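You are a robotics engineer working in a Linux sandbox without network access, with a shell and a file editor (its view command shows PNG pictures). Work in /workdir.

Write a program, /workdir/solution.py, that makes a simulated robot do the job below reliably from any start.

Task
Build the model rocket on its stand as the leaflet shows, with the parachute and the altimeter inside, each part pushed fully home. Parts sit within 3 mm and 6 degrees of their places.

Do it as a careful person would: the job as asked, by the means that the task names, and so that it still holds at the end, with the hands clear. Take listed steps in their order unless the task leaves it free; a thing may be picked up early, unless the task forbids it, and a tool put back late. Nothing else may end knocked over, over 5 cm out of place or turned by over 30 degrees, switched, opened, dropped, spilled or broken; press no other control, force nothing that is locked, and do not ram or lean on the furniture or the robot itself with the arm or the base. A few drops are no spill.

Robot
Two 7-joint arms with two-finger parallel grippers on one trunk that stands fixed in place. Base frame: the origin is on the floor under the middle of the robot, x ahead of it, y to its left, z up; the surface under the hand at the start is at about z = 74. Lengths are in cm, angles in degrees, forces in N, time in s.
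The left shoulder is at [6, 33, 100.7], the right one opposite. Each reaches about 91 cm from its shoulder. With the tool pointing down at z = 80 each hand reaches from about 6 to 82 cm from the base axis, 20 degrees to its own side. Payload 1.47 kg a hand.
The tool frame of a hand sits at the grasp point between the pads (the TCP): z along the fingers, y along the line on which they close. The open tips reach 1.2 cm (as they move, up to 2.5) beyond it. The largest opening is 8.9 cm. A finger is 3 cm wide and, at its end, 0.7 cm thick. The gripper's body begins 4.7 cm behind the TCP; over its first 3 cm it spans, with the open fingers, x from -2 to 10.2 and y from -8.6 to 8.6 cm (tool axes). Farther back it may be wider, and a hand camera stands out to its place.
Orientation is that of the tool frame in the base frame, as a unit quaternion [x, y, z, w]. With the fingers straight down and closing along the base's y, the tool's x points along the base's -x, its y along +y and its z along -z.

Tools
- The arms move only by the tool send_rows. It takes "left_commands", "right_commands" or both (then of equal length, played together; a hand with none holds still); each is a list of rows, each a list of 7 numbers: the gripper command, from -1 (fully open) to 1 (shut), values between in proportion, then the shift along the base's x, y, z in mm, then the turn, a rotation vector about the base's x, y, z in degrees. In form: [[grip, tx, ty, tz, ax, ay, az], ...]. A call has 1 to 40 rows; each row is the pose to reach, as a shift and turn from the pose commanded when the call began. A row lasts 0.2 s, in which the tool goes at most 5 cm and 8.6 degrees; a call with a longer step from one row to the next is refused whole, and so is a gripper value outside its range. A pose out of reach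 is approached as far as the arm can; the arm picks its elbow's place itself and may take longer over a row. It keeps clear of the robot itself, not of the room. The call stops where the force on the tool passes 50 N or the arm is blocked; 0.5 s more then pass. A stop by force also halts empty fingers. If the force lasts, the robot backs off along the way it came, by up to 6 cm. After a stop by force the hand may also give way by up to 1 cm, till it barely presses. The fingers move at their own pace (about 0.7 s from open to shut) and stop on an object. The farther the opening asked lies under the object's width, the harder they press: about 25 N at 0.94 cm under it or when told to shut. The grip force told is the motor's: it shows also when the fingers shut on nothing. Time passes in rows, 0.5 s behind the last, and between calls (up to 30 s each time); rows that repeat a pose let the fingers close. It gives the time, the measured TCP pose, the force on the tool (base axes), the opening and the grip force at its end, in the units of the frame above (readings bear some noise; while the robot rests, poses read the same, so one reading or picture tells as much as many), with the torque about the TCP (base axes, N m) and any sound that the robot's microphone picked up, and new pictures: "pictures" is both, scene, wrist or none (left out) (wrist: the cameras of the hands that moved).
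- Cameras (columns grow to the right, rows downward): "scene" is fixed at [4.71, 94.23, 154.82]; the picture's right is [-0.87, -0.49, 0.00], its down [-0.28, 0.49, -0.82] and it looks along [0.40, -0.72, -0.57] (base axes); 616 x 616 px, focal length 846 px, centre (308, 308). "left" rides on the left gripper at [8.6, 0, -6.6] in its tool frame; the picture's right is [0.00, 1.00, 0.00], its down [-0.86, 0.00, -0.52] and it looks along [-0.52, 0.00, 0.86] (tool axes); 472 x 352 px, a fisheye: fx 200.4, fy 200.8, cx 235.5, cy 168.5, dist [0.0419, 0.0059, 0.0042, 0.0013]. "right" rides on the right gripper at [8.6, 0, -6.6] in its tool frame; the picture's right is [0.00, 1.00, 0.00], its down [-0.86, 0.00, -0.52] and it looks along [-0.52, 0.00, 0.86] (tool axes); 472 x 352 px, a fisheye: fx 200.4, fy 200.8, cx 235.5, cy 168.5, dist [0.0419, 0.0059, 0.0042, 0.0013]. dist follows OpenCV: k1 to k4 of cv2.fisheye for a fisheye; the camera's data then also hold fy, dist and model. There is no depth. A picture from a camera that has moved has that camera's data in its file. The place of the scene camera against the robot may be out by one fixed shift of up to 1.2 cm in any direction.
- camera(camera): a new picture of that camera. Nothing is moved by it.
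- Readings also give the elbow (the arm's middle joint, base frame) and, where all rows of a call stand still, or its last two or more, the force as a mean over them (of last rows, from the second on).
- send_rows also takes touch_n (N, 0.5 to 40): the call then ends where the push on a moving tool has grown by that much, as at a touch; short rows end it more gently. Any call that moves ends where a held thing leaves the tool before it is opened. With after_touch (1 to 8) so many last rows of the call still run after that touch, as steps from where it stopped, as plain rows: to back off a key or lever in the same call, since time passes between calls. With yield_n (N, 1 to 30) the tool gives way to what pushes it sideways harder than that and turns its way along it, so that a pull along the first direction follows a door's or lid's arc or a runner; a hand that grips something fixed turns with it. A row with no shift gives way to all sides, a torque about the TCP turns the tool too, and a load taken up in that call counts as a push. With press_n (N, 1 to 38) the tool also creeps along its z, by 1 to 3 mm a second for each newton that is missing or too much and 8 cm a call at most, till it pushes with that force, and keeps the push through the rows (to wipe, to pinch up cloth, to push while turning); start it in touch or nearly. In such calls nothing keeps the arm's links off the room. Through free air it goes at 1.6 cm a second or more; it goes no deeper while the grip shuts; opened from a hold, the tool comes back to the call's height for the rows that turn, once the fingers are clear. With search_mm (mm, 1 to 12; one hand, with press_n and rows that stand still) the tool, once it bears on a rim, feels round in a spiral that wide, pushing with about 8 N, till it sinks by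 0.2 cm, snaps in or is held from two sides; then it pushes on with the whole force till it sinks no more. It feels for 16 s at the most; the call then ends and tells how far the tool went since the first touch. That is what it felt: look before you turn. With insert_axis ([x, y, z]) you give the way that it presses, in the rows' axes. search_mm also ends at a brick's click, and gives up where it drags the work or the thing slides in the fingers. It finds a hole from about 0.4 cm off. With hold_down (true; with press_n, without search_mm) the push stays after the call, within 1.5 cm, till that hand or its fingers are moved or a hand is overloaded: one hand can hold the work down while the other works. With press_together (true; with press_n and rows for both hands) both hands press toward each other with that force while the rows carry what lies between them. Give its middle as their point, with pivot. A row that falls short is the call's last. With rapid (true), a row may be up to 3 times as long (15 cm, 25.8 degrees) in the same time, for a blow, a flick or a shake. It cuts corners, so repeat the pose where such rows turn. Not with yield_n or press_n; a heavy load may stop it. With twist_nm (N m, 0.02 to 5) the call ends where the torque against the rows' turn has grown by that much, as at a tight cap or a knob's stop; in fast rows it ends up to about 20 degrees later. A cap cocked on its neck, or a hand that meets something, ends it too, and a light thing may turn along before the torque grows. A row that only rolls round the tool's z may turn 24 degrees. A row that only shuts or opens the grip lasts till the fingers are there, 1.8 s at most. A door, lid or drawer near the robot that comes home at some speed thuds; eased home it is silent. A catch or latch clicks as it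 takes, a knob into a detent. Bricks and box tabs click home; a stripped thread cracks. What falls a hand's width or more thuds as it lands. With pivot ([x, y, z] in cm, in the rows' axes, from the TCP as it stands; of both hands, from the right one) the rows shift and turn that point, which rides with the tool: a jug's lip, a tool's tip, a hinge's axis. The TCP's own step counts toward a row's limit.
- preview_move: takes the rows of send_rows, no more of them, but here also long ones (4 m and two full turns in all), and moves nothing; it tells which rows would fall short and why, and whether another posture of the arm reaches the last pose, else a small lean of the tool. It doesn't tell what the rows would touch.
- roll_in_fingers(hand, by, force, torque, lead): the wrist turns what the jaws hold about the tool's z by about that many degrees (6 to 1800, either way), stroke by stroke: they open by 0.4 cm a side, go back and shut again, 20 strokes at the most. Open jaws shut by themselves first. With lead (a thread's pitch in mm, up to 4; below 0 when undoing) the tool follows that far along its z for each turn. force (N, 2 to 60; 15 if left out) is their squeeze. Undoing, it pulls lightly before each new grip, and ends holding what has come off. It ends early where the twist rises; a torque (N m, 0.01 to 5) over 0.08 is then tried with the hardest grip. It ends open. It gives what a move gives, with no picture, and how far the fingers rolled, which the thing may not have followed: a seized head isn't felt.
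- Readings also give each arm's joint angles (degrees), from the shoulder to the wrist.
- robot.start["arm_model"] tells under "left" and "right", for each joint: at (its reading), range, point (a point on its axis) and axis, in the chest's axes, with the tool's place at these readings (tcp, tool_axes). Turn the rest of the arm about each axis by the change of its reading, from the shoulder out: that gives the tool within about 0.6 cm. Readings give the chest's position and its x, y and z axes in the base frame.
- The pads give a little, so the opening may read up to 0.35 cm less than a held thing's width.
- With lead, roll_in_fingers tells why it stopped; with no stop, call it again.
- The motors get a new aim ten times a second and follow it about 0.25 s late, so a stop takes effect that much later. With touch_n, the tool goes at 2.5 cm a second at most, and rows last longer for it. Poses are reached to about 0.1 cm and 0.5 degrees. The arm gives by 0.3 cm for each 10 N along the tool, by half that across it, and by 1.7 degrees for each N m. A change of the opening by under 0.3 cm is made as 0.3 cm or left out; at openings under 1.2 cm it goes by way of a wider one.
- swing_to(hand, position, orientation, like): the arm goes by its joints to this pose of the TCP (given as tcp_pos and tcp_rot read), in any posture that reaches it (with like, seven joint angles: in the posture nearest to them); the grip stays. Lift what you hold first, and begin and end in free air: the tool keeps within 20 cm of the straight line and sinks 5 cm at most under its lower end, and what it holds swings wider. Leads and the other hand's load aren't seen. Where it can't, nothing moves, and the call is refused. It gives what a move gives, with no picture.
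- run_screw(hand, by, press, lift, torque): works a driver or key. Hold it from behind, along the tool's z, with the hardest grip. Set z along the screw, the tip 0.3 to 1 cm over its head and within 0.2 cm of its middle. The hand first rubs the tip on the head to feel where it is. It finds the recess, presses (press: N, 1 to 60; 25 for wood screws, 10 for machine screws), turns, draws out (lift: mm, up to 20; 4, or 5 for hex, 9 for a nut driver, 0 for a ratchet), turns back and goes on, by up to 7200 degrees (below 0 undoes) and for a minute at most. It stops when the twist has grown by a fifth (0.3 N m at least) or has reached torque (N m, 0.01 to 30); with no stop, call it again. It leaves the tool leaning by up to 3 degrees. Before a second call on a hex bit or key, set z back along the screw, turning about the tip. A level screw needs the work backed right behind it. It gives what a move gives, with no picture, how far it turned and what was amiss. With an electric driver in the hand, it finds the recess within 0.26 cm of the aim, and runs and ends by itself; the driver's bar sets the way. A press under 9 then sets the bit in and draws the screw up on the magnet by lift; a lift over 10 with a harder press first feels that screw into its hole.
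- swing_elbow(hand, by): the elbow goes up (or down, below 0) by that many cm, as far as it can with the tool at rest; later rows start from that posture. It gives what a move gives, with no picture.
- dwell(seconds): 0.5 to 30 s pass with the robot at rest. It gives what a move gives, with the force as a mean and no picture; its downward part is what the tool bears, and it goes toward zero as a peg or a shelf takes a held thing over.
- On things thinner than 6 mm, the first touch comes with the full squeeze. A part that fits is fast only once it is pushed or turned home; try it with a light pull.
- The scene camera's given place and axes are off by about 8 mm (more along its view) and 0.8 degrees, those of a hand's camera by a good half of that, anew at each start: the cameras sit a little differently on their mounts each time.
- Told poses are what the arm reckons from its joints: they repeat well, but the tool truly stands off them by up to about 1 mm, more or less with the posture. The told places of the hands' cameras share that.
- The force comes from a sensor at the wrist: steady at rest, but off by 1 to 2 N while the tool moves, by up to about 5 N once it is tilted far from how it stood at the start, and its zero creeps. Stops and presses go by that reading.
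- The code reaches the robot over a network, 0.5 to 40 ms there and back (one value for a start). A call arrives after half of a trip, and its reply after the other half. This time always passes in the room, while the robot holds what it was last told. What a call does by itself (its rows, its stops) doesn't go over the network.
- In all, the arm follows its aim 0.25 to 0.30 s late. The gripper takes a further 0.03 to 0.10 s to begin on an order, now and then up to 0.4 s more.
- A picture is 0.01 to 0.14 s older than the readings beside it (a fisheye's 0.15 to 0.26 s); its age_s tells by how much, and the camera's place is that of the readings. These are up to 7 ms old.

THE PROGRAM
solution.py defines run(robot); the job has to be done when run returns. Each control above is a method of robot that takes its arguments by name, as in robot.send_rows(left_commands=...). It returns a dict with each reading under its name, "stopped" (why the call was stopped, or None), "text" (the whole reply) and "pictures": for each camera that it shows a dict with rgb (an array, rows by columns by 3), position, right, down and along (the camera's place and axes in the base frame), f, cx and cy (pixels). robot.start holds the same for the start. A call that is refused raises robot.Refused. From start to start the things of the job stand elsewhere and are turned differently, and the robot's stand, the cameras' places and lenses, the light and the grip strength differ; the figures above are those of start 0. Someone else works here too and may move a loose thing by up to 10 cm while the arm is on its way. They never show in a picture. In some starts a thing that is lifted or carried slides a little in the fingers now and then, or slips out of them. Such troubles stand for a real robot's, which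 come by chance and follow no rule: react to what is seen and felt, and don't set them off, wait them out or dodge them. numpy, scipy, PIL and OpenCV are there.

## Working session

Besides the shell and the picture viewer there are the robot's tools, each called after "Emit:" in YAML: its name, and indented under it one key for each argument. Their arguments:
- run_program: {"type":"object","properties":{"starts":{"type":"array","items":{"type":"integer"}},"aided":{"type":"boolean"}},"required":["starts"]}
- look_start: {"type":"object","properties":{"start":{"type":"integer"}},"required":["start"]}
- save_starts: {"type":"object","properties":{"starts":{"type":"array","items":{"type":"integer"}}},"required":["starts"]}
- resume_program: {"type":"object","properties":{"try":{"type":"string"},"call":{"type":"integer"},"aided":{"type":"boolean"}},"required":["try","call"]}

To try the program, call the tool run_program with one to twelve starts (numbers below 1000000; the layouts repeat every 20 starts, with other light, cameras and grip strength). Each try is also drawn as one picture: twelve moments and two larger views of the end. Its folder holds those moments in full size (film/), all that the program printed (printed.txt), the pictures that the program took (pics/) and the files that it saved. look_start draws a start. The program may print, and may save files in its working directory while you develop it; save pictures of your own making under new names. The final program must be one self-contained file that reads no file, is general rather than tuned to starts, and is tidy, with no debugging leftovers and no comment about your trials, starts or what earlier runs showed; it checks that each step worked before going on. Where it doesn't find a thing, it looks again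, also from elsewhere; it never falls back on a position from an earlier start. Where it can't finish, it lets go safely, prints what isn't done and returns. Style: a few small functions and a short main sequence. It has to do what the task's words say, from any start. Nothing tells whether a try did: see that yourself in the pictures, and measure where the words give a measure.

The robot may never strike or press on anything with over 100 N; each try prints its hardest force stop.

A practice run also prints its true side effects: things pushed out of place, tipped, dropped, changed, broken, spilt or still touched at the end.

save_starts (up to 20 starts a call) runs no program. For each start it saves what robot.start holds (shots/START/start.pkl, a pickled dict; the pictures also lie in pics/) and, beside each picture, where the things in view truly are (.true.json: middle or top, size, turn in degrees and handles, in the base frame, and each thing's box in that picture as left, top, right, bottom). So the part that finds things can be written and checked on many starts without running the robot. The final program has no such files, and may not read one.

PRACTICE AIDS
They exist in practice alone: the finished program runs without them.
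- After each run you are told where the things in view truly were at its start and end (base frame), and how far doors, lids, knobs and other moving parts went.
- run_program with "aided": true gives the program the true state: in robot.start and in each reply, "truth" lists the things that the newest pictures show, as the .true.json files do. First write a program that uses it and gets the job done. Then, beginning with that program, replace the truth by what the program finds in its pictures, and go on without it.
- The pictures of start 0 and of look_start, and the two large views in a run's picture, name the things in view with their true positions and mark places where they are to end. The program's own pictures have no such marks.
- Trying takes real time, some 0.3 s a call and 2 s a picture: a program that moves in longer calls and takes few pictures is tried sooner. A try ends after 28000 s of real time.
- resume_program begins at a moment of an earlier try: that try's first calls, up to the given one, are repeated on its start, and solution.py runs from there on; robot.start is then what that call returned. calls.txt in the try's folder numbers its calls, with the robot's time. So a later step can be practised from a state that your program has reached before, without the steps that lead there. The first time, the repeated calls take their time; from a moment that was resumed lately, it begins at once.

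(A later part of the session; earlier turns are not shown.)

```bash
cd /workdir; mkdir -p w; python3 -c "
import pickle, json, numpy as np, cv2
ims=[]
for s in range(20):
    d=pickle.load(open(f'shots/{s}/start.pkl','rb'))
    ims.append(d['pictures']['scene']['rgb'])
    T={}
    for c in ['scene','left','right']:
        for t in json.load(open(f'shots/{s}/pics/000_{c}.true.json'))['things']:
            T[(t['name'],tuple(t['centre']))]=t
    print('== start',s,d['left_tcp_pos'],d['right_tcp_pos'],d['chest position'], d['pictures']['scene']['position'])
    for k,t in sorted(T.items()):
        print('  ',t['name'],t['centre'],t['size'],t['yaw'],t['tilt'],t['foot_top_z'], {a:b for a,b in t.items() if a not in ('name','centre','size','yaw','tilt','foot_top_z','box')} or '')
for k in range(0,20,6):
    g=ims[k:k+6]
    while len(g)<6: g.append(g[0]*0)
    cv2.imwrite(f'w/scenes{k}.png',np.vstack([np.hstack(g[:3]),np.hstack(g[3:])])[:,:,::-1])
"
```

```text
== start 0 [37.94, 33.48, 109.21] [46.12, -3.3, 104.19] [-0.0, -0.01, 100.69] [  4.71  94.23 154.82]
   blue coupler [41.5, -1.3, 75.7] [4.3, 4.3, 3.5] 0.0 0 [74.0, 77.5] 
   clear payload tube [53.8, -16.8, 76.8] [4.3, 4.3, 5.6] -74.0 0 [74.0, 79.6] 
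   fin holder [54.4, 28.7, 74.9] [14.0, 8.0, 1.8] -91.0 0 [74.0, 75.8] 
   folded teal t-shirt [48.8, 54.8, 77.1] [21.5, 24.4, 2.1] -89.0 0 [75.9, 78.3] 
   folded teal t-shirt [49.1, 55.2, 75.0] [21.5, 24.4, 2.1] -91.0 0 [73.8, 76.2] 
   packed parachute [57.6, -4.2, 76.4] [3.3, 3.3, 4.8] -96.0 0 [74.0, 78.8] 
   red nose cone [47.5, 15.7, 77.8] [4.3, 4.3, 7.7] -16.0 0 [74.0, 81.7] 
   rocket altimeter [59.5, 11.6, 75.7] [2.2, 2.2, 3.4] 178.0 0 [74.0, 77.4] 
   rocket fin [54.5, 24.1, 77.3] [5.8, 0.8, 5.0] -1.0 0 [74.8, 79.7] 
   rocket fin [54.5, 28.6, 77.3] [5.8, 0.8, 5.0] -1.0 0 [74.8, 79.7] 
   rocket fin [54.6, 33.1, 77.3] [5.8, 0.8, 5.0] -1.0 0 [74.8, 79.7] 
   rocket leaflet [83.7, -1.8, 87.3] [42.0, 19.3, 26.5] -85.0 0 [74.0, 100.5] 
   rocket tail [53.1, 4.0, 79.0] [4.9, 4.4, 7.6] -90.0 0 [75.2, 82.8] 
   white body tube [64.9, 8.5, 78.5] [4.3, 4.3, 9.0] 90.0 0 [74.0, 83.0] 
== start 1 [32.66, 21.59, 112.68] [46.03, -4.75, 103.82] [0.0, -0.01, 100.7] [  1.51 -14.23 208.35]
   blue coupler [43.2, -6.1, 75.7] [4.3, 4.3, 3.5] 55.0 0 [74.0, 77.5] 
   clear payload tube [64.8, -19.7, 76.8] [4.3, 4.3, 5.6] -107.0 0 [74.0, 79.6] 
   fin holder [47.6, 22.1, 74.9] [14.0, 8.0, 1.8] -58.0 0 [74.0, 75.8] 
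   packed parachute [31.2, -14.7, 76.4] [3.3, 3.3, 4.8] 115.0 0 [74.0, 78.8] 
   red nose cone [57.1, 5.5, 77.8] [4.3, 4.3, 7.7] -6.0 0 [74.0, 81.7] 
   rocket altimeter [58.7, 22.2, 75.7] [2.2, 2.2, 3.4] 157.0 0 [74.0, 77.4] 
   rocket fin [45.3, 26.0, 77.3] [5.8, 0.8, 5.0] 32.0 0 [74.8, 79.7] 
   rocket fin [47.7, 22.2, 77.3] [5.8, 0.8, 5.0] 32.0 0 [74.8, 79.7] 
   rocket fin [50.0, 18.4, 77.3] [5.8, 0.8, 5.0] 32.0 0 [74.8, 79.7] 
   rocket leaflet [73.3, 7.9, 87.3] [42.0, 19.3, 26.5] -84.0 0 [74.0, 100.5] 
   rocket tail [43.1, 4.0, 79.0] [4.9, 4.4, 7.6] -90.0 0 [75.2, 82.8] 
   white body tube [53.4, -11.0, 78.5] [4.3, 4.3, 9.0] 125.0 0 [74.0, 83.0] 
== start 2 [50.68, 39.36, 106.28] [38.85, -4.86, 112.82] [-0.01, 0.01, 100.69] [ 20.41  32.78 177.66]
   blue coupler [55.0, -11.3, 75.7] [4.3, 4.3, 3.5] -21.0 0 [74.0, 77.5] 
   clear payload tube [55.9, 7.3, 76.8] [4.3, 4.3, 5.6] 168.0 0 [74.0, 79.6] 
   fin holder [40.4, 15.2, 74.9] [14.0, 8.0, 1.8] -87.0 0 [74.0, 75.8] 
   folded teal t-shirt [38.8, 49.8, 77.1] [21.5, 24.4, 2.1] -89.0 0 [75.9, 78.3] 
   folded teal t-shirt [39.1, 50.2, 75.0] [21.5, 24.4, 2.1] -91.0 0 [73.8, 76.2] 
   packed parachute [23.7, -2.2, 76.4] [3.3, 3.3, 4.8] 126.0 0 [74.0, 78.8] 
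   red nose cone [29.2, 21.5, 77.8] [4.3, 4.3, 7.7] -5.0 0 [74.0, 81.7] 
   rocket altimeter [45.4, 27.3, 75.7] [2.2, 2.2, 3.4] -119.0 0 [74.0, 77.4] 
   rocket fin [40.3, 19.7, 77.3] [5.8, 0.8, 5.0] 3.0 0 [74.8, 79.7] 
   rocket fin [40.5, 15.2, 77.3] [5.8, 0.8, 5.0] 3.0 0 [74.8, 79.7] 
   rocket fin [40.8, 10.7, 77.3] [5.8, 0.8, 5.0] 3.0 0 [74.8, 79.7] 
   rocket tail [43.1, -1.0, 79.0] [4.9, 4.4, 7.6] -90.0 0 [75.2, 82.8] 
   white body tube [53.8, 17.0, 78.5] [4.3, 4.3, 9.0] 5.0 0 [74.0, 83.0] 
== start 3 [43.47, 15.9, 105.42] [44.03, -14.31, 104.29] [0.03, -0.0, 100.68] [ 20.53  10.94 174.9 ]
   blue coupler [55.9, -20.2, 75.7] [4.3, 4.3, 3.5] -139.0 0 [74.0, 77.5] 
   clear payload tube [32.9, -17.8, 76.8] [4.3, 4.3, 5.6] -108.0 0 [74.0, 79.6] 
   fin holder [35.7, 12.0, 74.9] [14.0, 8.0, 1.8] -81.0 0 [74.0, 75.8] 
   folded teal t-shirt [43.8, 39.8, 77.1] [21.5, 24.4, 2.1] -89.0 0 [75.9, 78.3] 
   folded teal t-shirt [44.1, 40.2, 75.0] [21.5, 24.4, 2.1] -91.0 0 [73.8, 76.2] 
   packed parachute [32.5, -7.3, 76.4] [3.3, 3.3, 4.8] -129.0 0 [74.0, 78.8] 
   red nose cone [59.6, 6.6, 77.8] [4.3, 4.3, 7.7] 18.0 0 [74.0, 81.7] 
   rocket altimeter [61.1, -12.0, 75.7] [2.2, 2.2, 3.4] 79.0 0 [74.0, 77.4] 
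   rocket fin [35.1, 16.4, 77.3] [5.8, 0.8, 5.0] 9.0 0 [74.8, 79.7] 
   rocket fin [35.8, 12.0, 77.3] [5.8, 0.8, 5.0] 9.0 0 [74.8, 79.7] 
   rocket fin [36.6, 7.6, 77.3] [5.8, 0.8, 5.0] 9.0 0 [74.8, 79.7] 
   rocket leaflet [77.6, -13.2, 87.3] [42.0, 19.3, 26.5] -91.0 0 [74.0, 100.5] 
   rocket tail [48.1, -11.0, 79.0] [4.9, 4.4, 7.6] -90.0 0 [75.2, 82.8] 
   white body tube [43.3, -23.3, 78.5] [4.3, 4.3, 9.0] 64.0 0 [74.0, 83.0] 
== start 4 [35.75, 16.02, 111.26] [41.17, -21.18, 108.78] [0.0, 0.01, 100.69] [ 20.21  -0.76 168.43]
   blue coupler [28.0, -22.5, 75.7] [4.3, 4.3, 3.5] -114.0 0 [74.0, 77.5] 
   clear payload tube [30.5, -5.0, 76.8] [4.3, 4.3, 5.6] 70.0 0 [74.0, 79.6] 
   fin holder [45.9, 13.7, 74.9] [14.0, 8.0, 1.8] -117.0 0 [74.0, 75.8] 
   folded teal t-shirt [38.8, 44.8, 77.1] [21.5, 24.4, 2.1] -89.0 0 [75.9, 78.3] 
   packed parachute [53.6, -22.1, 76.4] [3.3, 3.3, 4.8] 65.0 0 [74.0, 78.8] 
   red nose cone [56.4, -5.9, 77.8] [4.3, 4.3, 7.7] 44.0 0 [74.0, 81.7] 
   rocket altimeter [48.7, -10.9, 75.7] [2.2, 2.2, 3.4] 152.0 0 [74.0, 77.4] 
   rocket fin [44.0, 9.7, 77.3] [5.8, 0.8, 5.0] -27.0 0 [74.8, 79.7] 
   rocket fin [46.0, 13.7, 77.3] [5.8, 0.8, 5.0] -27.0 0 [74.8, 79.7] 
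   rocket fin [48.1, 17.7, 77.3] [5.8, 0.8, 5.0] -27.0 0 [74.8, 79.7] 
   rocket leaflet [72.1, -10.2, 87.3] [42.0, 19.3, 26.5] -89.0 0 [74.0, 100.5] 
   rocket tail [43.1, -6.0, 79.0] [4.9, 4.4, 7.6] -90.0 0 [75.2, 82.8] 
   white body tube [38.9, -38.7, 78.5] [4.3, 4.3, 9.0] -8.0 0 [74.0, 83.0] 
== start 5 [39.91, 23.42, 106.26] [36.31, -14.54, 111.5] [-0.0, 0.0, 100.69] [  8.01  98.46 154.59]
   blue coupler [48.9, 11.0, 75.7] [4.3, 4.3, 3.5] 131.0 0 [74.0, 77.5] 
   clear payload tube [35.3, -16.5, 76.8] [4.3, 4.3, 5.6] -89.0 0 [74.0, 79.6] 
   fin holder [35.9, 15.8, 74.9] [14.0, 8.0, 1.8] -114.0 0 [74.0, 75.8] 
   folded teal t-shirt [43.8, 49.8, 77.1] [21.5, 24.4, 2.1] -89.0 0 [75.9, 78.3] 
   folded teal t-shirt [44.1, 50.2, 75.0] [21.5, 24.4, 2.1] -91.0 0 [73.8, 76.2] 
   packed parachute [46.0, -16.0, 76.4] [3.3, 3.3, 4.8] 142.0 0 [74.0, 78.8] 
   red nose cone [52.1, 18.4, 77.8] [4.3, 4.3, 7.7] 26.0 0 [74.0, 81.7] 
   rocket altimeter [42.7, -5.4, 75.7] [2.2, 2.2, 3.4] -92.0 0 [74.0, 77.4] 
   rocket fin [34.1, 11.7, 77.3] [5.8, 0.8, 5.0] -24.0 0 [74.8, 79.7] 
   rocket fin [36.0, 15.8, 77.3] [5.8, 0.8, 5.0] -24.0 0 [74.8, 79.7] 
   rocket fin [37.8, 19.9, 77.3] [5.8, 0.8, 5.0] -24.0 0 [74.8, 79.7] 
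   rocket tail [48.1, -1.0, 79.0] [4.9, 4.4, 7.6] -90.0 0 [75.2, 82.8] 
   white body tube [62.2, 2.9, 78.5] [4.3, 4.3, 9.0] -92.0 0 [74.0, 83.0] 
== start 6 [36.35, 28.64, 108.42] [46.27, 0.47, 110.23] [-0.01, 0.02, 100.71] [ 24.49  80.42 140.  ]
   blue coupler [61.5, -23.3, 75.7] [4.3, 4.3, 3.5] 88.0 0 [74.0, 77.5] 
   clear payload tube [32.5, -13.3, 76.8] [4.3, 4.3, 5.6] 37.0 0 [74.0, 79.6] 
   fin holder [37.6, 17.9, 74.9] [14.0, 8.0, 1.8] -90.0 0 [74.0, 75.8] 
   folded teal t-shirt [43.8, 49.8, 77.1] [21.5, 24.4, 2.1] -89.0 0 [75.9, 78.3] 
   folded teal t-shirt [44.1, 50.2, 75.0] [21.5, 24.4, 2.1] -91.0 0 [73.8, 76.2] 
   packed parachute [58.0, -2.4, 76.4] [3.3, 3.3, 4.8] -27.0 0 [74.0, 78.8] 
   red nose cone [39.3, 31.7, 77.8] [4.3, 4.3, 7.7] 44.0 0 [74.0, 81.7] 
   rocket altimeter [27.7, 20.4, 75.7] [2.2, 2.2, 3.4] 138.0 0 [74.0, 77.4] 
   rocket fin [37.7, 13.4, 77.3] [5.8, 0.8, 5.0] 0.0 0 [74.8, 79.7] 
   rocket fin [37.7, 17.9, 77.3] [5.8, 0.8, 5.0] 0.0 0 [74.8, 79.7] 
   rocket fin [37.7, 22.4, 77.3] [5.8, 0.8, 5.0] 0.0 0 [74.8, 79.7] 
   rocket leaflet [74.1, 6.9, 87.3] [42.0, 19.3, 26.5] -92.0 0 [74.0, 100.5] 
   rocket tail [48.1, -1.0, 79.0] [4.9, 4.4, 7.6] -90.0 0 [75.2, 82.8] 
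   white body tube [45.9, -10.7, 78.5] [4.3, 4.3, 9.0] -55.0 0 [74.0, 83.0] 
== start 7 [42.8, 17.57, 106.82] [37.83, -10.12, 111.86] [0.02, 0.0, 100.69] [-18.76  97.14 123.45]
   blue coupler [49.8, -13.4, 75.7] [4.3, 4.3, 3.5] -159.0 0 [74.0, 77.5] 
   clear payload tube [28.5, -30.5, 76.8] [4.3, 4.3, 5.6] -78.0 0 [74.0, 79.6] 
   fin holder [28.9, 3.7, 74.9] [14.0, 8.0, 1.8] -88.0 0 [74.0, 75.8] 
   folded teal t-shirt [38.8, 39.8, 77.1] [21.5, 24.4, 2.1] -89.0 0 [75.9, 78.3] 
   folded teal t-shirt [39.1, 40.2, 75.0] [21.5, 24.4, 2.1] -91.0 0 [73.8, 76.2] 
   packed parachute [31.1, -10.0, 76.4] [3.3, 3.3, 4.8] 28.0 0 [74.0, 78.8] 
   red nose cone [44.0, 6.7, 77.8] [4.3, 4.3, 7.7] -174.0 0 [74.0, 81.7] 
   rocket altimeter [56.7, 22.3, 75.7] [2.2, 2.2, 3.4] 112.0 0 [74.0, 77.4] 
   rocket fin [28.9, 8.3, 77.3] [5.8, 0.8, 5.0] 2.0 0 [74.8, 79.7] 
   rocket fin [29.0, 3.8, 77.3] [5.8, 0.8, 5.0] 2.0 0 [74.8, 79.7] 
   rocket fin [29.1, -0.7, 77.3] [5.8, 0.8, 5.0] 2.0 0 [74.8, 79.7] 
   rocket leaflet [70.3, -10.6, 87.3] [42.0, 19.3, 26.5] -83.0 0 [74.0, 100.5] 
   rocket tail [43.1, -11.0, 79.0] [4.9, 4.4, 7.6] -90.0 0 [75.2, 82.8] 
   white body tube [44.2, -34.5, 78.5] [4.3, 4.3, 9.0] 120.0 0 [74.0, 83.0] 
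== start 8 [41.18, 21.2, 104.3] [44.92, -10.95, 102.73] [-0.02, -0.0, 100.69] [-22.59  53.73 176.78]
   blue coupler [41.3, -21.8, 75.7] [4.3, 4.3, 3.5] 154.0 0 [74.0, 77.5] 
   clear payload tube [59.4, -15.4, 76.8] [4.3, 4.3, 5.6] 24.0 0 [74.0, 79.6] 
   fin holder [30.9, 17.3, 74.9] [14.0, 8.0, 1.8] -99.0 0 [74.0, 75.8] 
   folded teal t-shirt [38.8, 49.8, 77.1] [21.5, 24.4, 2.1] -89.0 0 [75.9, 78.3] 
   folded teal t-shirt [39.1, 50.2, 75.0] [21.5, 24.4, 2.1] -91.0 0 [73.8, 76.2] 
   packed parachute [36.1, -32.5, 76.4] [3.3, 3.3, 4.8] -166.0 0 [74.0, 78.8] 
   red nose cone [61.0, 18.4, 77.8] [4.3, 4.3, 7.7] 44.0 0 [74.0, 81.7] 
   rocket altimeter [47.7, 6.5, 75.7] [2.2, 2.2, 3.4] -92.0 0 [74.0, 77.4] 
   rocket fin [30.3, 12.8, 77.3] [5.8, 0.8, 5.0] -9.0 0 [74.8, 79.7] 
   rocket fin [31.0, 17.3, 77.3] [5.8, 0.8, 5.0] -9.0 0 [74.8, 79.7] 
   rocket fin [31.8, 21.7, 77.3] [5.8, 0.8, 5.0] -9.0 0 [74.8, 79.7] 
   rocket leaflet [75.9, -8.1, 87.3] [42.0, 19.3, 26.5] -84.0 0 [74.0, 100.5] 
   rocket tail [43.1, -1.0, 79.0] [4.9, 4.4, 7.6] -90.0 0 [75.2, 82.8] 
   white body tube [25.8, -8.5, 78.5] [4.3, 4.3, 9.0] -178.0 0 [74.0, 83.0] 
== start 9 [37.88, 26.58, 109.27] [51.72, -9.38, 103.9] [-0.01, 0.0, 100.7] [-16.56   7.96 201.69]
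   blue coupler [43.1, -20.4, 75.7] [4.3, 4.3, 3.5] 92.0 0 [74.0, 77.5] 
   clear payload tube [51.3, -19.3, 76.8] [4.3, 4.3, 5.6] 51.0 0 [74.0, 79.6] 
   fin holder [38.7, 15.2, 74.9] [14.0, 8.0, 1.8] -78.0 0 [74.0, 75.8] 
   folded teal t-shirt [38.8, 49.8, 77.1] [21.5, 24.4, 2.1] -89.0 0 [75.9, 78.3] 
   folded teal t-shirt [39.1, 50.2, 75.0] [21.5, 24.4, 2.1] -91.0 0 [73.8, 76.2] 
   packed parachute [24.6, 1.7, 76.4] [3.3, 3.3, 4.8] -36.0 0 [74.0, 78.8] 
   red nose cone [52.3, 13.9, 77.8] [4.3, 4.3, 7.7] -33.0 0 [74.0, 81.7] 
   rocket altimeter [47.4, 28.9, 75.7] [2.2, 2.2, 3.4] -16.0 0 [74.0, 77.4] 
   rocket fin [37.8, 19.6, 77.3] [5.8, 0.8, 5.0] 12.0 0 [74.8, 79.7] 
   rocket fin [38.8, 15.2, 77.3] [5.8, 0.8, 5.0] 12.0 0 [74.8, 79.7] 
   rocket fin [39.7, 10.8, 77.3] [5.8, 0.8, 5.0] 12.0 0 [74.8, 79.7] 
   rocket leaflet [69.1, 7.8, 87.3] [42.0, 19.3, 26.5] -86.0 0 [74.0, 100.5] 
   rocket tail [43.1, -1.0, 79.0] [4.9, 4.4, 7.6] -90.0 0 [75.2, 82.8] 
   white body tube [33.1, -4.8, 78.5] [4.3, 4.3, 9.0] 40.0 0 [74.0, 83.0] 
== start 10 [37.45, 11.2, 107.68] [42.23, -18.97, 106.42] [-0.01, 0.01, 100.71] [  4.89   2.88 210.77]
   blue coupler [46.1, -26.4, 75.7] [4.3, 4.3, 3.5] -115.0 0 [74.0, 77.5] 
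   clear payload tube [39.9, -33.9, 76.8] [4.3, 4.3, 5.6] -121.0 0 [74.0, 79.6] 
   fin holder [38.5, -3.9, 74.9] [14.0, 8.0, 1.8] -88.0 0 [74.0, 75.8] 
   folded teal t-shirt [43.8, 39.8, 77.1] [21.5, 24.4, 2.1] -89.0 0 [75.9, 78.3] 
   folded teal t-shirt [44.1, 40.2, 75.0] [21.5, 24.4, 2.1] -91.0 0 [73.8, 76.2] 
   packed parachute [53.1, -20.6, 76.4] [3.3, 3.3, 4.8] 26.0 0 [74.0, 78.8] 
   red nose cone [30.8, 19.6, 77.8] [4.3, 4.3, 7.7] 46.0 0 [74.0, 81.7] 
   rocket altimeter [55.2, -10.3, 75.7] [2.2, 2.2, 3.4] 171.0 0 [74.0, 77.4] 
   rocket fin [38.5, 0.6, 77.3] [5.8, 0.8, 5.0] 2.0 0 [74.8, 79.7] 
   rocket fin [38.6, -3.9, 77.3] [5.8, 0.8, 5.0] 2.0 0 [74.8, 79.7] 
   rocket fin [38.8, -8.4, 77.3] [5.8, 0.8, 5.0] 2.0 0 [74.8, 79.7] 
   rocket leaflet [79.0, -19.8, 87.3] [42.0, 19.3, 26.5] -78.0 0 [74.0, 100.5] 
   rocket tail [48.1, -11.0, 79.0] [4.9, 4.4, 7.6] -90.0 0 [75.2, 82.8] 
   white body tube [53.3, -1.0, 78.5] [4.3, 4.3, 9.0] -84.0 0 [74.0, 83.0] 
== start 11 [41.27, 30.9, 107.12] [38.08, -9.12, 106.17] [0.01, -0.02, 100.69] [ 30.04 -53.79 157.15]
   blue coupler [57.3, -16.3, 75.7] [4.3, 4.3, 3.5] -55.0 0 [74.0, 77.5] 
   clear payload tube [35.8, -28.5, 76.8] [4.3, 4.3, 5.6] -108.0 0 [74.0, 79.6] 
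   fin holder [38.7, 12.0, 74.9] [14.0, 8.0, 1.8] -59.0 0 [74.0, 75.8] 
   folded teal t-shirt [43.8, 44.8, 77.1] [21.5, 24.4, 2.1] -89.0 0 [75.9, 78.3] 
   folded teal t-shirt [44.1, 45.2, 75.0] [21.5, 24.4, 2.1] -91.0 0 [73.8, 76.2] 
   packed parachute [54.2, 8.7, 76.4] [3.3, 3.3, 4.8] 103.0 0 [74.0, 78.8] 
   red nose cone [50.9, 20.3, 77.8] [4.3, 4.3, 7.7] 159.0 0 [74.0, 81.7] 
   rocket altimeter [55.3, -4.9, 75.7] [2.2, 2.2, 3.4] 132.0 0 [74.0, 77.4] 
   rocket fin [36.5, 16.0, 77.3] [5.8, 0.8, 5.0] 31.0 0 [74.8, 79.7] 
   rocket fin [38.8, 12.1, 77.3] [5.8, 0.8, 5.0] 31.0 0 [74.8, 79.7] 
   rocket fin [41.1, 8.2, 77.3] [5.8, 0.8, 5.0] 31.0 0 [74.8, 79.7] 
   rocket tail [48.1, -6.0, 79.0] [4.9, 4.4, 7.6] -90.0 0 [75.2, 82.8] 
   white body tube [67.0, 9.9, 78.5] [4.3, 4.3, 9.0] 172.0 0 [74.0, 83.0] 
== start 12 [37.74, 26.75, 112.9] [37.94, -9.8, 108.21] [0.01, -0.0, 100.71] [ -7.91  30.02 161.05]
   blue coupler [29.3, -34.4, 75.7] [4.3, 4.3, 3.5] -173.0 0 [74.0, 77.5] 
   clear payload tube [33.7, 0.1, 76.8] [4.3, 4.3, 5.6] -51.0 0 [74.0, 79.6] 
   fin holder [28.8, 20.5, 74.9] [14.0, 8.0, 1.8] -54.0 0 [74.0, 75.8] 
   folded teal t-shirt [38.8, 49.8, 77.1] [21.5, 24.4, 2.1] -89.0 0 [75.9, 78.3] 
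   folded teal t-shirt [39.1, 50.2, 75.0] [21.5, 24.4, 2.1] -91.0 0 [73.8, 76.2] 
   packed parachute [31.5, -12.9, 76.4] [3.3, 3.3, 4.8] 175.0 0 [74.0, 78.8] 
   red nose cone [42.2, 13.7, 77.8] [4.3, 4.3, 7.7] -2.0 0 [74.0, 81.7] 
   rocket altimeter [51.6, 8.6, 75.7] [2.2, 2.2, 3.4] 127.0 0 [74.0, 77.4] 
   rocket fin [26.3, 24.2, 77.3] [5.8, 0.8, 5.0] 36.0 0 [74.8, 79.7] 
   rocket fin [28.9, 20.5, 77.3] [5.8, 0.8, 5.0] 36.0 0 [74.8, 79.7] 
   rocket fin [31.5, 16.9, 77.3] [5.8, 0.8, 5.0] 36.0 0 [74.8, 79.7] 
   rocket leaflet [71.7, 5.6, 87.3] [42.0, 19.3, 26.5] -87.0 0 [74.0, 100.5] 
   rocket tail [43.1, -1.0, 79.0] [4.9, 4.4, 7.6] -90.0 0 [75.2, 82.8] 
   white body tube [50.6, -11.4, 78.5] [4.3, 4.3, 9.0] -65.0 0 [74.0, 83.0] 
== start 13 [41.87, 19.74, 108.41] [40.5, -22.46, 104.64] [-0.01, -0.0, 100.7] [-15.65 116.14 173.85]
   blue coupler [47.0, -29.6, 75.7] [4.3, 4.3, 3.5] -48.0 0 [74.0, 77.5] 
   clear payload tube [53.5, -19.0, 76.8] [4.3, 4.3, 5.6] 65.0 0 [74.0, 79.6] 
   fin holder [39.8, 8.8, 74.9] [14.0, 8.0, 1.8] -79.0 0 [74.0, 75.8] 
   folded teal t-shirt [43.8, 39.8, 77.1] [21.5, 24.4, 2.1] -89.0 0 [75.9, 78.3] 
   folded teal t-shirt [44.1, 40.2, 75.0] [21.5, 24.4, 2.1] -91.0 0 [73.8, 76.2] 
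   packed parachute [41.2, -12.0, 76.4] [3.3, 3.3, 4.8] 4.0 0 [74.0, 78.8] 
   red nose cone [61.9, -7.5, 77.8] [4.3, 4.3, 7.7] 91.0 0 [74.0, 81.7] 
   rocket altimeter [46.0, -2.2, 75.7] [2.2, 2.2, 3.4] 84.0 0 [74.0, 77.4] 
   rocket fin [39.0, 13.2, 77.3] [5.8, 0.8, 5.0] 11.0 0 [74.8, 79.7] 
   rocket fin [39.9, 8.8, 77.3] [5.8, 0.8, 5.0] 11.0 0 [74.8, 79.7] 
   rocket fin [40.8, 4.4, 77.3] [5.8, 0.8, 5.0] 11.0 0 [74.8, 79.7] 
   rocket tail [48.1, -11.0, 79.0] [4.9, 4.4, 7.6] -90.0 0 [75.2, 82.8] 
   white body tube [64.1, 4.5, 78.5] [4.3, 4.3, 9.0] 19.0 0 [74.0, 83.0] 
== start 14 [45.51, 23.04, 108.1] [43.26, -16.4, 103.54] [-0.02, 0.02, 100.69] [ -4.19 126.63 173.56]
   blue coupler [47.9, -15.8, 75.7] [4.3, 4.3, 3.5] 133.0 0 [74.0, 77.5] 
   clear payload tube [61.9, -4.8, 76.8] [4.3, 4.3, 5.6] -19.0 0 [74.0, 79.6] 
   fin holder [45.1, 22.4, 74.9] [14.0, 8.0, 1.8] -92.0 0 [74.0, 75.8] 
   folded teal t-shirt [48.8, 49.8, 77.1] [21.5, 24.4, 2.1] -89.0 0 [75.9, 78.3] 
   folded teal t-shirt [49.1, 50.2, 75.0] [21.5, 24.4, 2.1] -91.0 0 [73.8, 76.2] 
   packed parachute [56.0, 10.6, 76.4] [3.3, 3.3, 4.8] 149.0 0 [74.0, 78.8] 
   red nose cone [55.7, -15.3, 77.8] [4.3, 4.3, 7.7] 56.0 0 [74.0, 81.7] 
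   rocket altimeter [68.6, -13.1, 75.7] [2.2, 2.2, 3.4] 27.0 0 [74.0, 77.4] 
   rocket fin [45.1, 17.9, 77.3] [5.8, 0.8, 5.0] -2.0 0 [74.8, 79.7] 
   rocket fin [45.2, 22.4, 77.3] [5.8, 0.8, 5.0] -2.0 0 [74.8, 79.7] 
   rocket fin [45.3, 26.9, 77.3] [5.8, 0.8, 5.0] -2.0 0 [74.8, 79.7] 
   rocket tail [53.1, -1.0, 79.0] [4.9, 4.4, 7.6] -90.0 0 [75.2, 82.8] 
   white body tube [41.5, -0.8, 78.5] [4.3, 4.3, 9.0] -45.0 0 [74.0, 83.0] 
== start 15 [40.22, 22.84, 104.54] [41.76, -19.9, 104.6] [-0.0, 0.0, 100.72] [-10.84  79.6  219.37]
   blue coupler [49.9, -9.3, 75.7] [4.3, 4.3, 3.5] 53.0 0 [74.0, 77.5] 
   clear payload tube [33.3, -6.0, 76.8] [4.3, 4.3, 5.6] 114.0 0 [74.0, 79.6] 
   fin holder [44.5, 14.8, 74.9] [14.0, 8.0, 1.8] -62.0 0 [74.0, 75.8] 
   folded teal t-shirt [43.8, 49.8, 77.1] [21.5, 24.4, 2.1] -89.0 0 [75.9, 78.3] 
   folded teal t-shirt [44.1, 50.2, 75.0] [21.5, 24.4, 2.1] -91.0 0 [73.8, 76.2] 
   packed parachute [46.8, -29.9, 76.4] [3.3, 3.3, 4.8] -77.0 0 [74.0, 78.8] 
   red nose cone [42.0, 32.1, 77.8] [4.3, 4.3, 7.7] -146.0 0 [74.0, 81.7] 
   rocket altimeter [45.8, -17.7, 75.7] [2.2, 2.2, 3.4] -128.0 0 [74.0, 77.4] 
   rocket fin [42.5, 18.8, 77.3] [5.8, 0.8, 5.0] 28.0 0 [74.8, 79.7] 
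   rocket fin [44.6, 14.9, 77.3] [5.8, 0.8, 5.0] 28.0 0 [74.8, 79.7] 
   rocket fin [46.7, 10.9, 77.3] [5.8, 0.8, 5.0] 28.0 0 [74.8, 79.7] 
   rocket leaflet [74.2, -2.7, 87.3] [42.0, 19.3, 26.5] -91.0 0 [74.0, 100.5] 
   rocket tail [48.1, -1.0, 79.0] [4.9, 4.4, 7.6] -90.0 0 [75.2, 82.8] 
   white body tube [58.0, 4.0, 78.5] [4.3, 4.3, 9.0] -40.0 0 [74.0, 83.0] 
== start 16 [40.88, 21.74, 110.11] [43.53, -15.73, 106.0] [0.0, 0.0, 100.69] [ 21.43  -2.98 176.4 ]
   blue coupler [36.6, -31.9, 75.7] [4.3, 4.3, 3.5] 92.0 0 [74.0, 77.5] 
   clear payload tube [55.7, -12.4, 76.8] [4.3, 4.3, 5.6] 66.0 0 [74.0, 79.6] 
   fin holder [36.4, 12.8, 74.9] [14.0, 8.0, 1.8] -61.0 0 [74.0, 75.8] 
   folded teal t-shirt [43.8, 39.8, 77.1] [21.5, 24.4, 2.1] -89.0 0 [75.9, 78.3] 
   folded teal t-shirt [44.1, 40.2, 75.0] [21.5, 24.4, 2.1] -91.0 0 [73.8, 76.2] 
   packed parachute [42.6, -22.7, 76.4] [3.3, 3.3, 4.8] 116.0 0 [74.0, 78.8] 
   red nose cone [64.9, 11.7, 77.8] [4.3, 4.3, 7.7] -87.0 0 [74.0, 81.7] 
   rocket altimeter [53.9, -3.0, 75.7] [2.2, 2.2, 3.4] 22.0 0 [74.0, 77.4] 
   rocket fin [34.3, 16.8, 77.3] [5.8, 0.8, 5.0] 29.0 0 [74.8, 79.7] 
   rocket fin [36.5, 12.8, 77.3] [5.8, 0.8, 5.0] 29.0 0 [74.8, 79.7] 
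   rocket fin [38.6, 8.9, 77.3] [5.8, 0.8, 5.0] 29.0 0 [74.8, 79.7] 
   rocket leaflet [72.8, -19.4, 87.3] [42.0, 19.3, 26.5] -91.0 0 [74.0, 100.5] 
   rocket tail [48.1, -11.0, 79.0] [4.9, 4.4, 7.6] -90.0 0 [75.2, 82.8] 
   white body tube [34.4, -3.1, 78.5] [4.3, 4.3, 9.0] 17.0 0 [74.0, 83.0] 
== start 17 [51.3, 4.37, 104.02] [43.82, -29.02, 102.56] [-0.0, 0.0, 100.68] [  5.96  28.64 156.62]
   blue coupler [24.0, -34.2, 75.7] [4.3, 4.3, 3.5] -44.0 0 [74.0, 77.5] 
   clear payload tube [51.0, -25.6, 76.8] [4.3, 4.3, 5.6] -146.0 0 [74.0, 79.6] 
   fin holder [33.8, 1.0, 74.9] [14.0, 8.0, 1.8] -100.0 0 [74.0, 75.8] 
   folded teal t-shirt [38.8, 34.8, 77.1] [21.5, 24.4, 2.1] -89.0 0 [75.9, 78.3] 
   folded teal t-shirt [39.1, 35.2, 75.0] [21.5, 24.4, 2.1] -91.0 0 [73.8, 76.2] 
   packed parachute [50.4, -12.1, 76.4] [3.3, 3.3, 4.8] 15.0 0 [74.0, 78.8] 
   red nose cone [56.4, -4.0, 77.8] [4.3, 4.3, 7.7] -165.0 0 [74.0, 81.7] 
   rocket altimeter [46.6, -37.2, 75.7] [2.2, 2.2, 3.4] -115.0 0 [74.0, 77.4] 
   rocket fin [33.1, -3.4, 77.3] [5.8, 0.8, 5.0] -10.0 0 [74.8, 79.7] 
   rocket fin [33.9, 1.0, 77.3] [5.8, 0.8, 5.0] -10.0 0 [74.8, 79.7] 
   rocket fin [34.7, 5.4, 77.3] [5.8, 0.8, 5.0] -10.0 0 [74.8, 79.7] 
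   rocket leaflet [74.7, -22.4, 87.3] [42.0, 19.3, 26.5] -89.0 0 [74.0, 100.5] 
   rocket tail [43.1, -16.0, 79.0] [4.9, 4.4, 7.6] -90.0 0 [75.2, 82.8] 
   white body tube [39.7, -28.0, 78.5] [4.3, 4.3, 9.0] -123.0 0 [74.0, 83.0] 
== start 18 [45.74, 23.26, 103.52] [43.06, -16.88, 104.78] [0.0, 0.02, 100.7] [ 25.14  75.61 135.34]
   blue coupler [60.6, -4.6, 75.7] [4.3, 4.3, 3.5] -53.0 0 [74.0, 77.5] 
   clear payload tube [29.7, -11.5, 76.8] [4.3, 4.3, 5.6] 103.0 0 [74.0, 79.6] 
   fin holder [33.8, 16.1, 74.9] [14.0, 8.0, 1.8] -77.0 0 [74.0, 75.8] 
   folded teal t-shirt [43.8, 49.8, 77.1] [21.5, 24.4, 2.1] -89.0 0 [75.9, 78.3] 
   folded teal t-shirt [44.1, 50.2, 75.0] [21.5, 24.4, 2.1] -91.0 0 [73.8, 76.2] 
   packed parachute [46.8, -20.8, 76.4] [3.3, 3.3, 4.8] -13.0 0 [74.0, 78.8] 
   red nose cone [57.1, 25.7, 77.8] [4.3, 4.3, 7.7] 165.0 0 [74.0, 81.7] 
   rocket altimeter [60.3, -15.2, 75.7] [2.2, 2.2, 3.4] -103.0 0 [74.0, 77.4] 
   rocket fin [32.8, 20.5, 77.3] [5.8, 0.8, 5.0] 13.0 0 [74.8, 79.7] 
   rocket fin [33.9, 16.1, 77.3] [5.8, 0.8, 5.0] 13.0 0 [74.8, 79.7] 
   rocket fin [34.9, 11.7, 77.3] [5.8, 0.8, 5.0] 13.0 0 [74.8, 79.7] 
   rocket leaflet [79.3, 9.9, 87.3] [42.0, 19.3, 26.5] -91.0 0 [74.0, 100.5] 
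   rocket tail [48.1, -1.0, 79.0] [4.9, 4.4, 7.6] -90.0 0 [75.2, 82.8] 
   white body tube [47.5, -11.2, 78.5] [4.3, 4.3, 9.0] -38.0 0 [74.0, 83.0] 
== start 19 [40.04, 23.16, 110.44] [44.52, -12.57, 102.25] [0.01, -0.01, 100.7] [ 16.38  95.37 154.26]
   blue coupler [35.3, -18.8, 75.7] [4.3, 4.3, 3.5] 68.0 0 [74.0, 77.5] 
   clear payload tube [57.6, -16.1, 76.8] [4.3, 4.3, 5.6] 170.0 0 [74.0, 79.6] 
   fin holder [46.5, 22.8, 74.9] [14.0, 8.0, 1.8] -93.0 0 [74.0, 75.8] 
   folded teal t-shirt [48.8, 49.8, 77.1] [21.5, 24.4, 2.1] -89.0 0 [75.9, 78.3] 
   packed parachute [59.7, 7.9, 76.4] [3.3, 3.3, 4.8] -15.0 0 [74.0, 78.8] 
   red nose cone [49.8, -14.5, 77.8] [4.3, 4.3, 7.7] 7.0 0 [74.0, 81.7] 
   rocket altimeter [46.1, 6.9, 75.7] [2.2, 2.2, 3.4] -18.0 0 [74.0, 77.4] 
   rocket fin [46.3, 18.3, 77.3] [5.8, 0.8, 5.0] -3.0 0 [74.8, 79.7] 
   rocket fin [46.6, 22.8, 77.3] [5.8, 0.8, 5.0] -3.0 0 [74.8, 79.7] 
   rocket fin [46.8, 27.3, 77.3] [5.8, 0.8, 5.0] -3.0 0 [74.8, 79.7] 
   rocket leaflet [84.3, -11.9, 87.3] [42.0, 19.3, 26.5] -92.0 0 [74.0, 100.5] 
   rocket tail [53.1, -1.0, 79.0] [4.9, 4.4, 7.6] -90.0 0 [75.2, 82.8] 
   white body tube [57.4, -33.1, 78.5] [4.3, 4.3, 9.0] -27.0 0 [74.0, 83.0] 
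```

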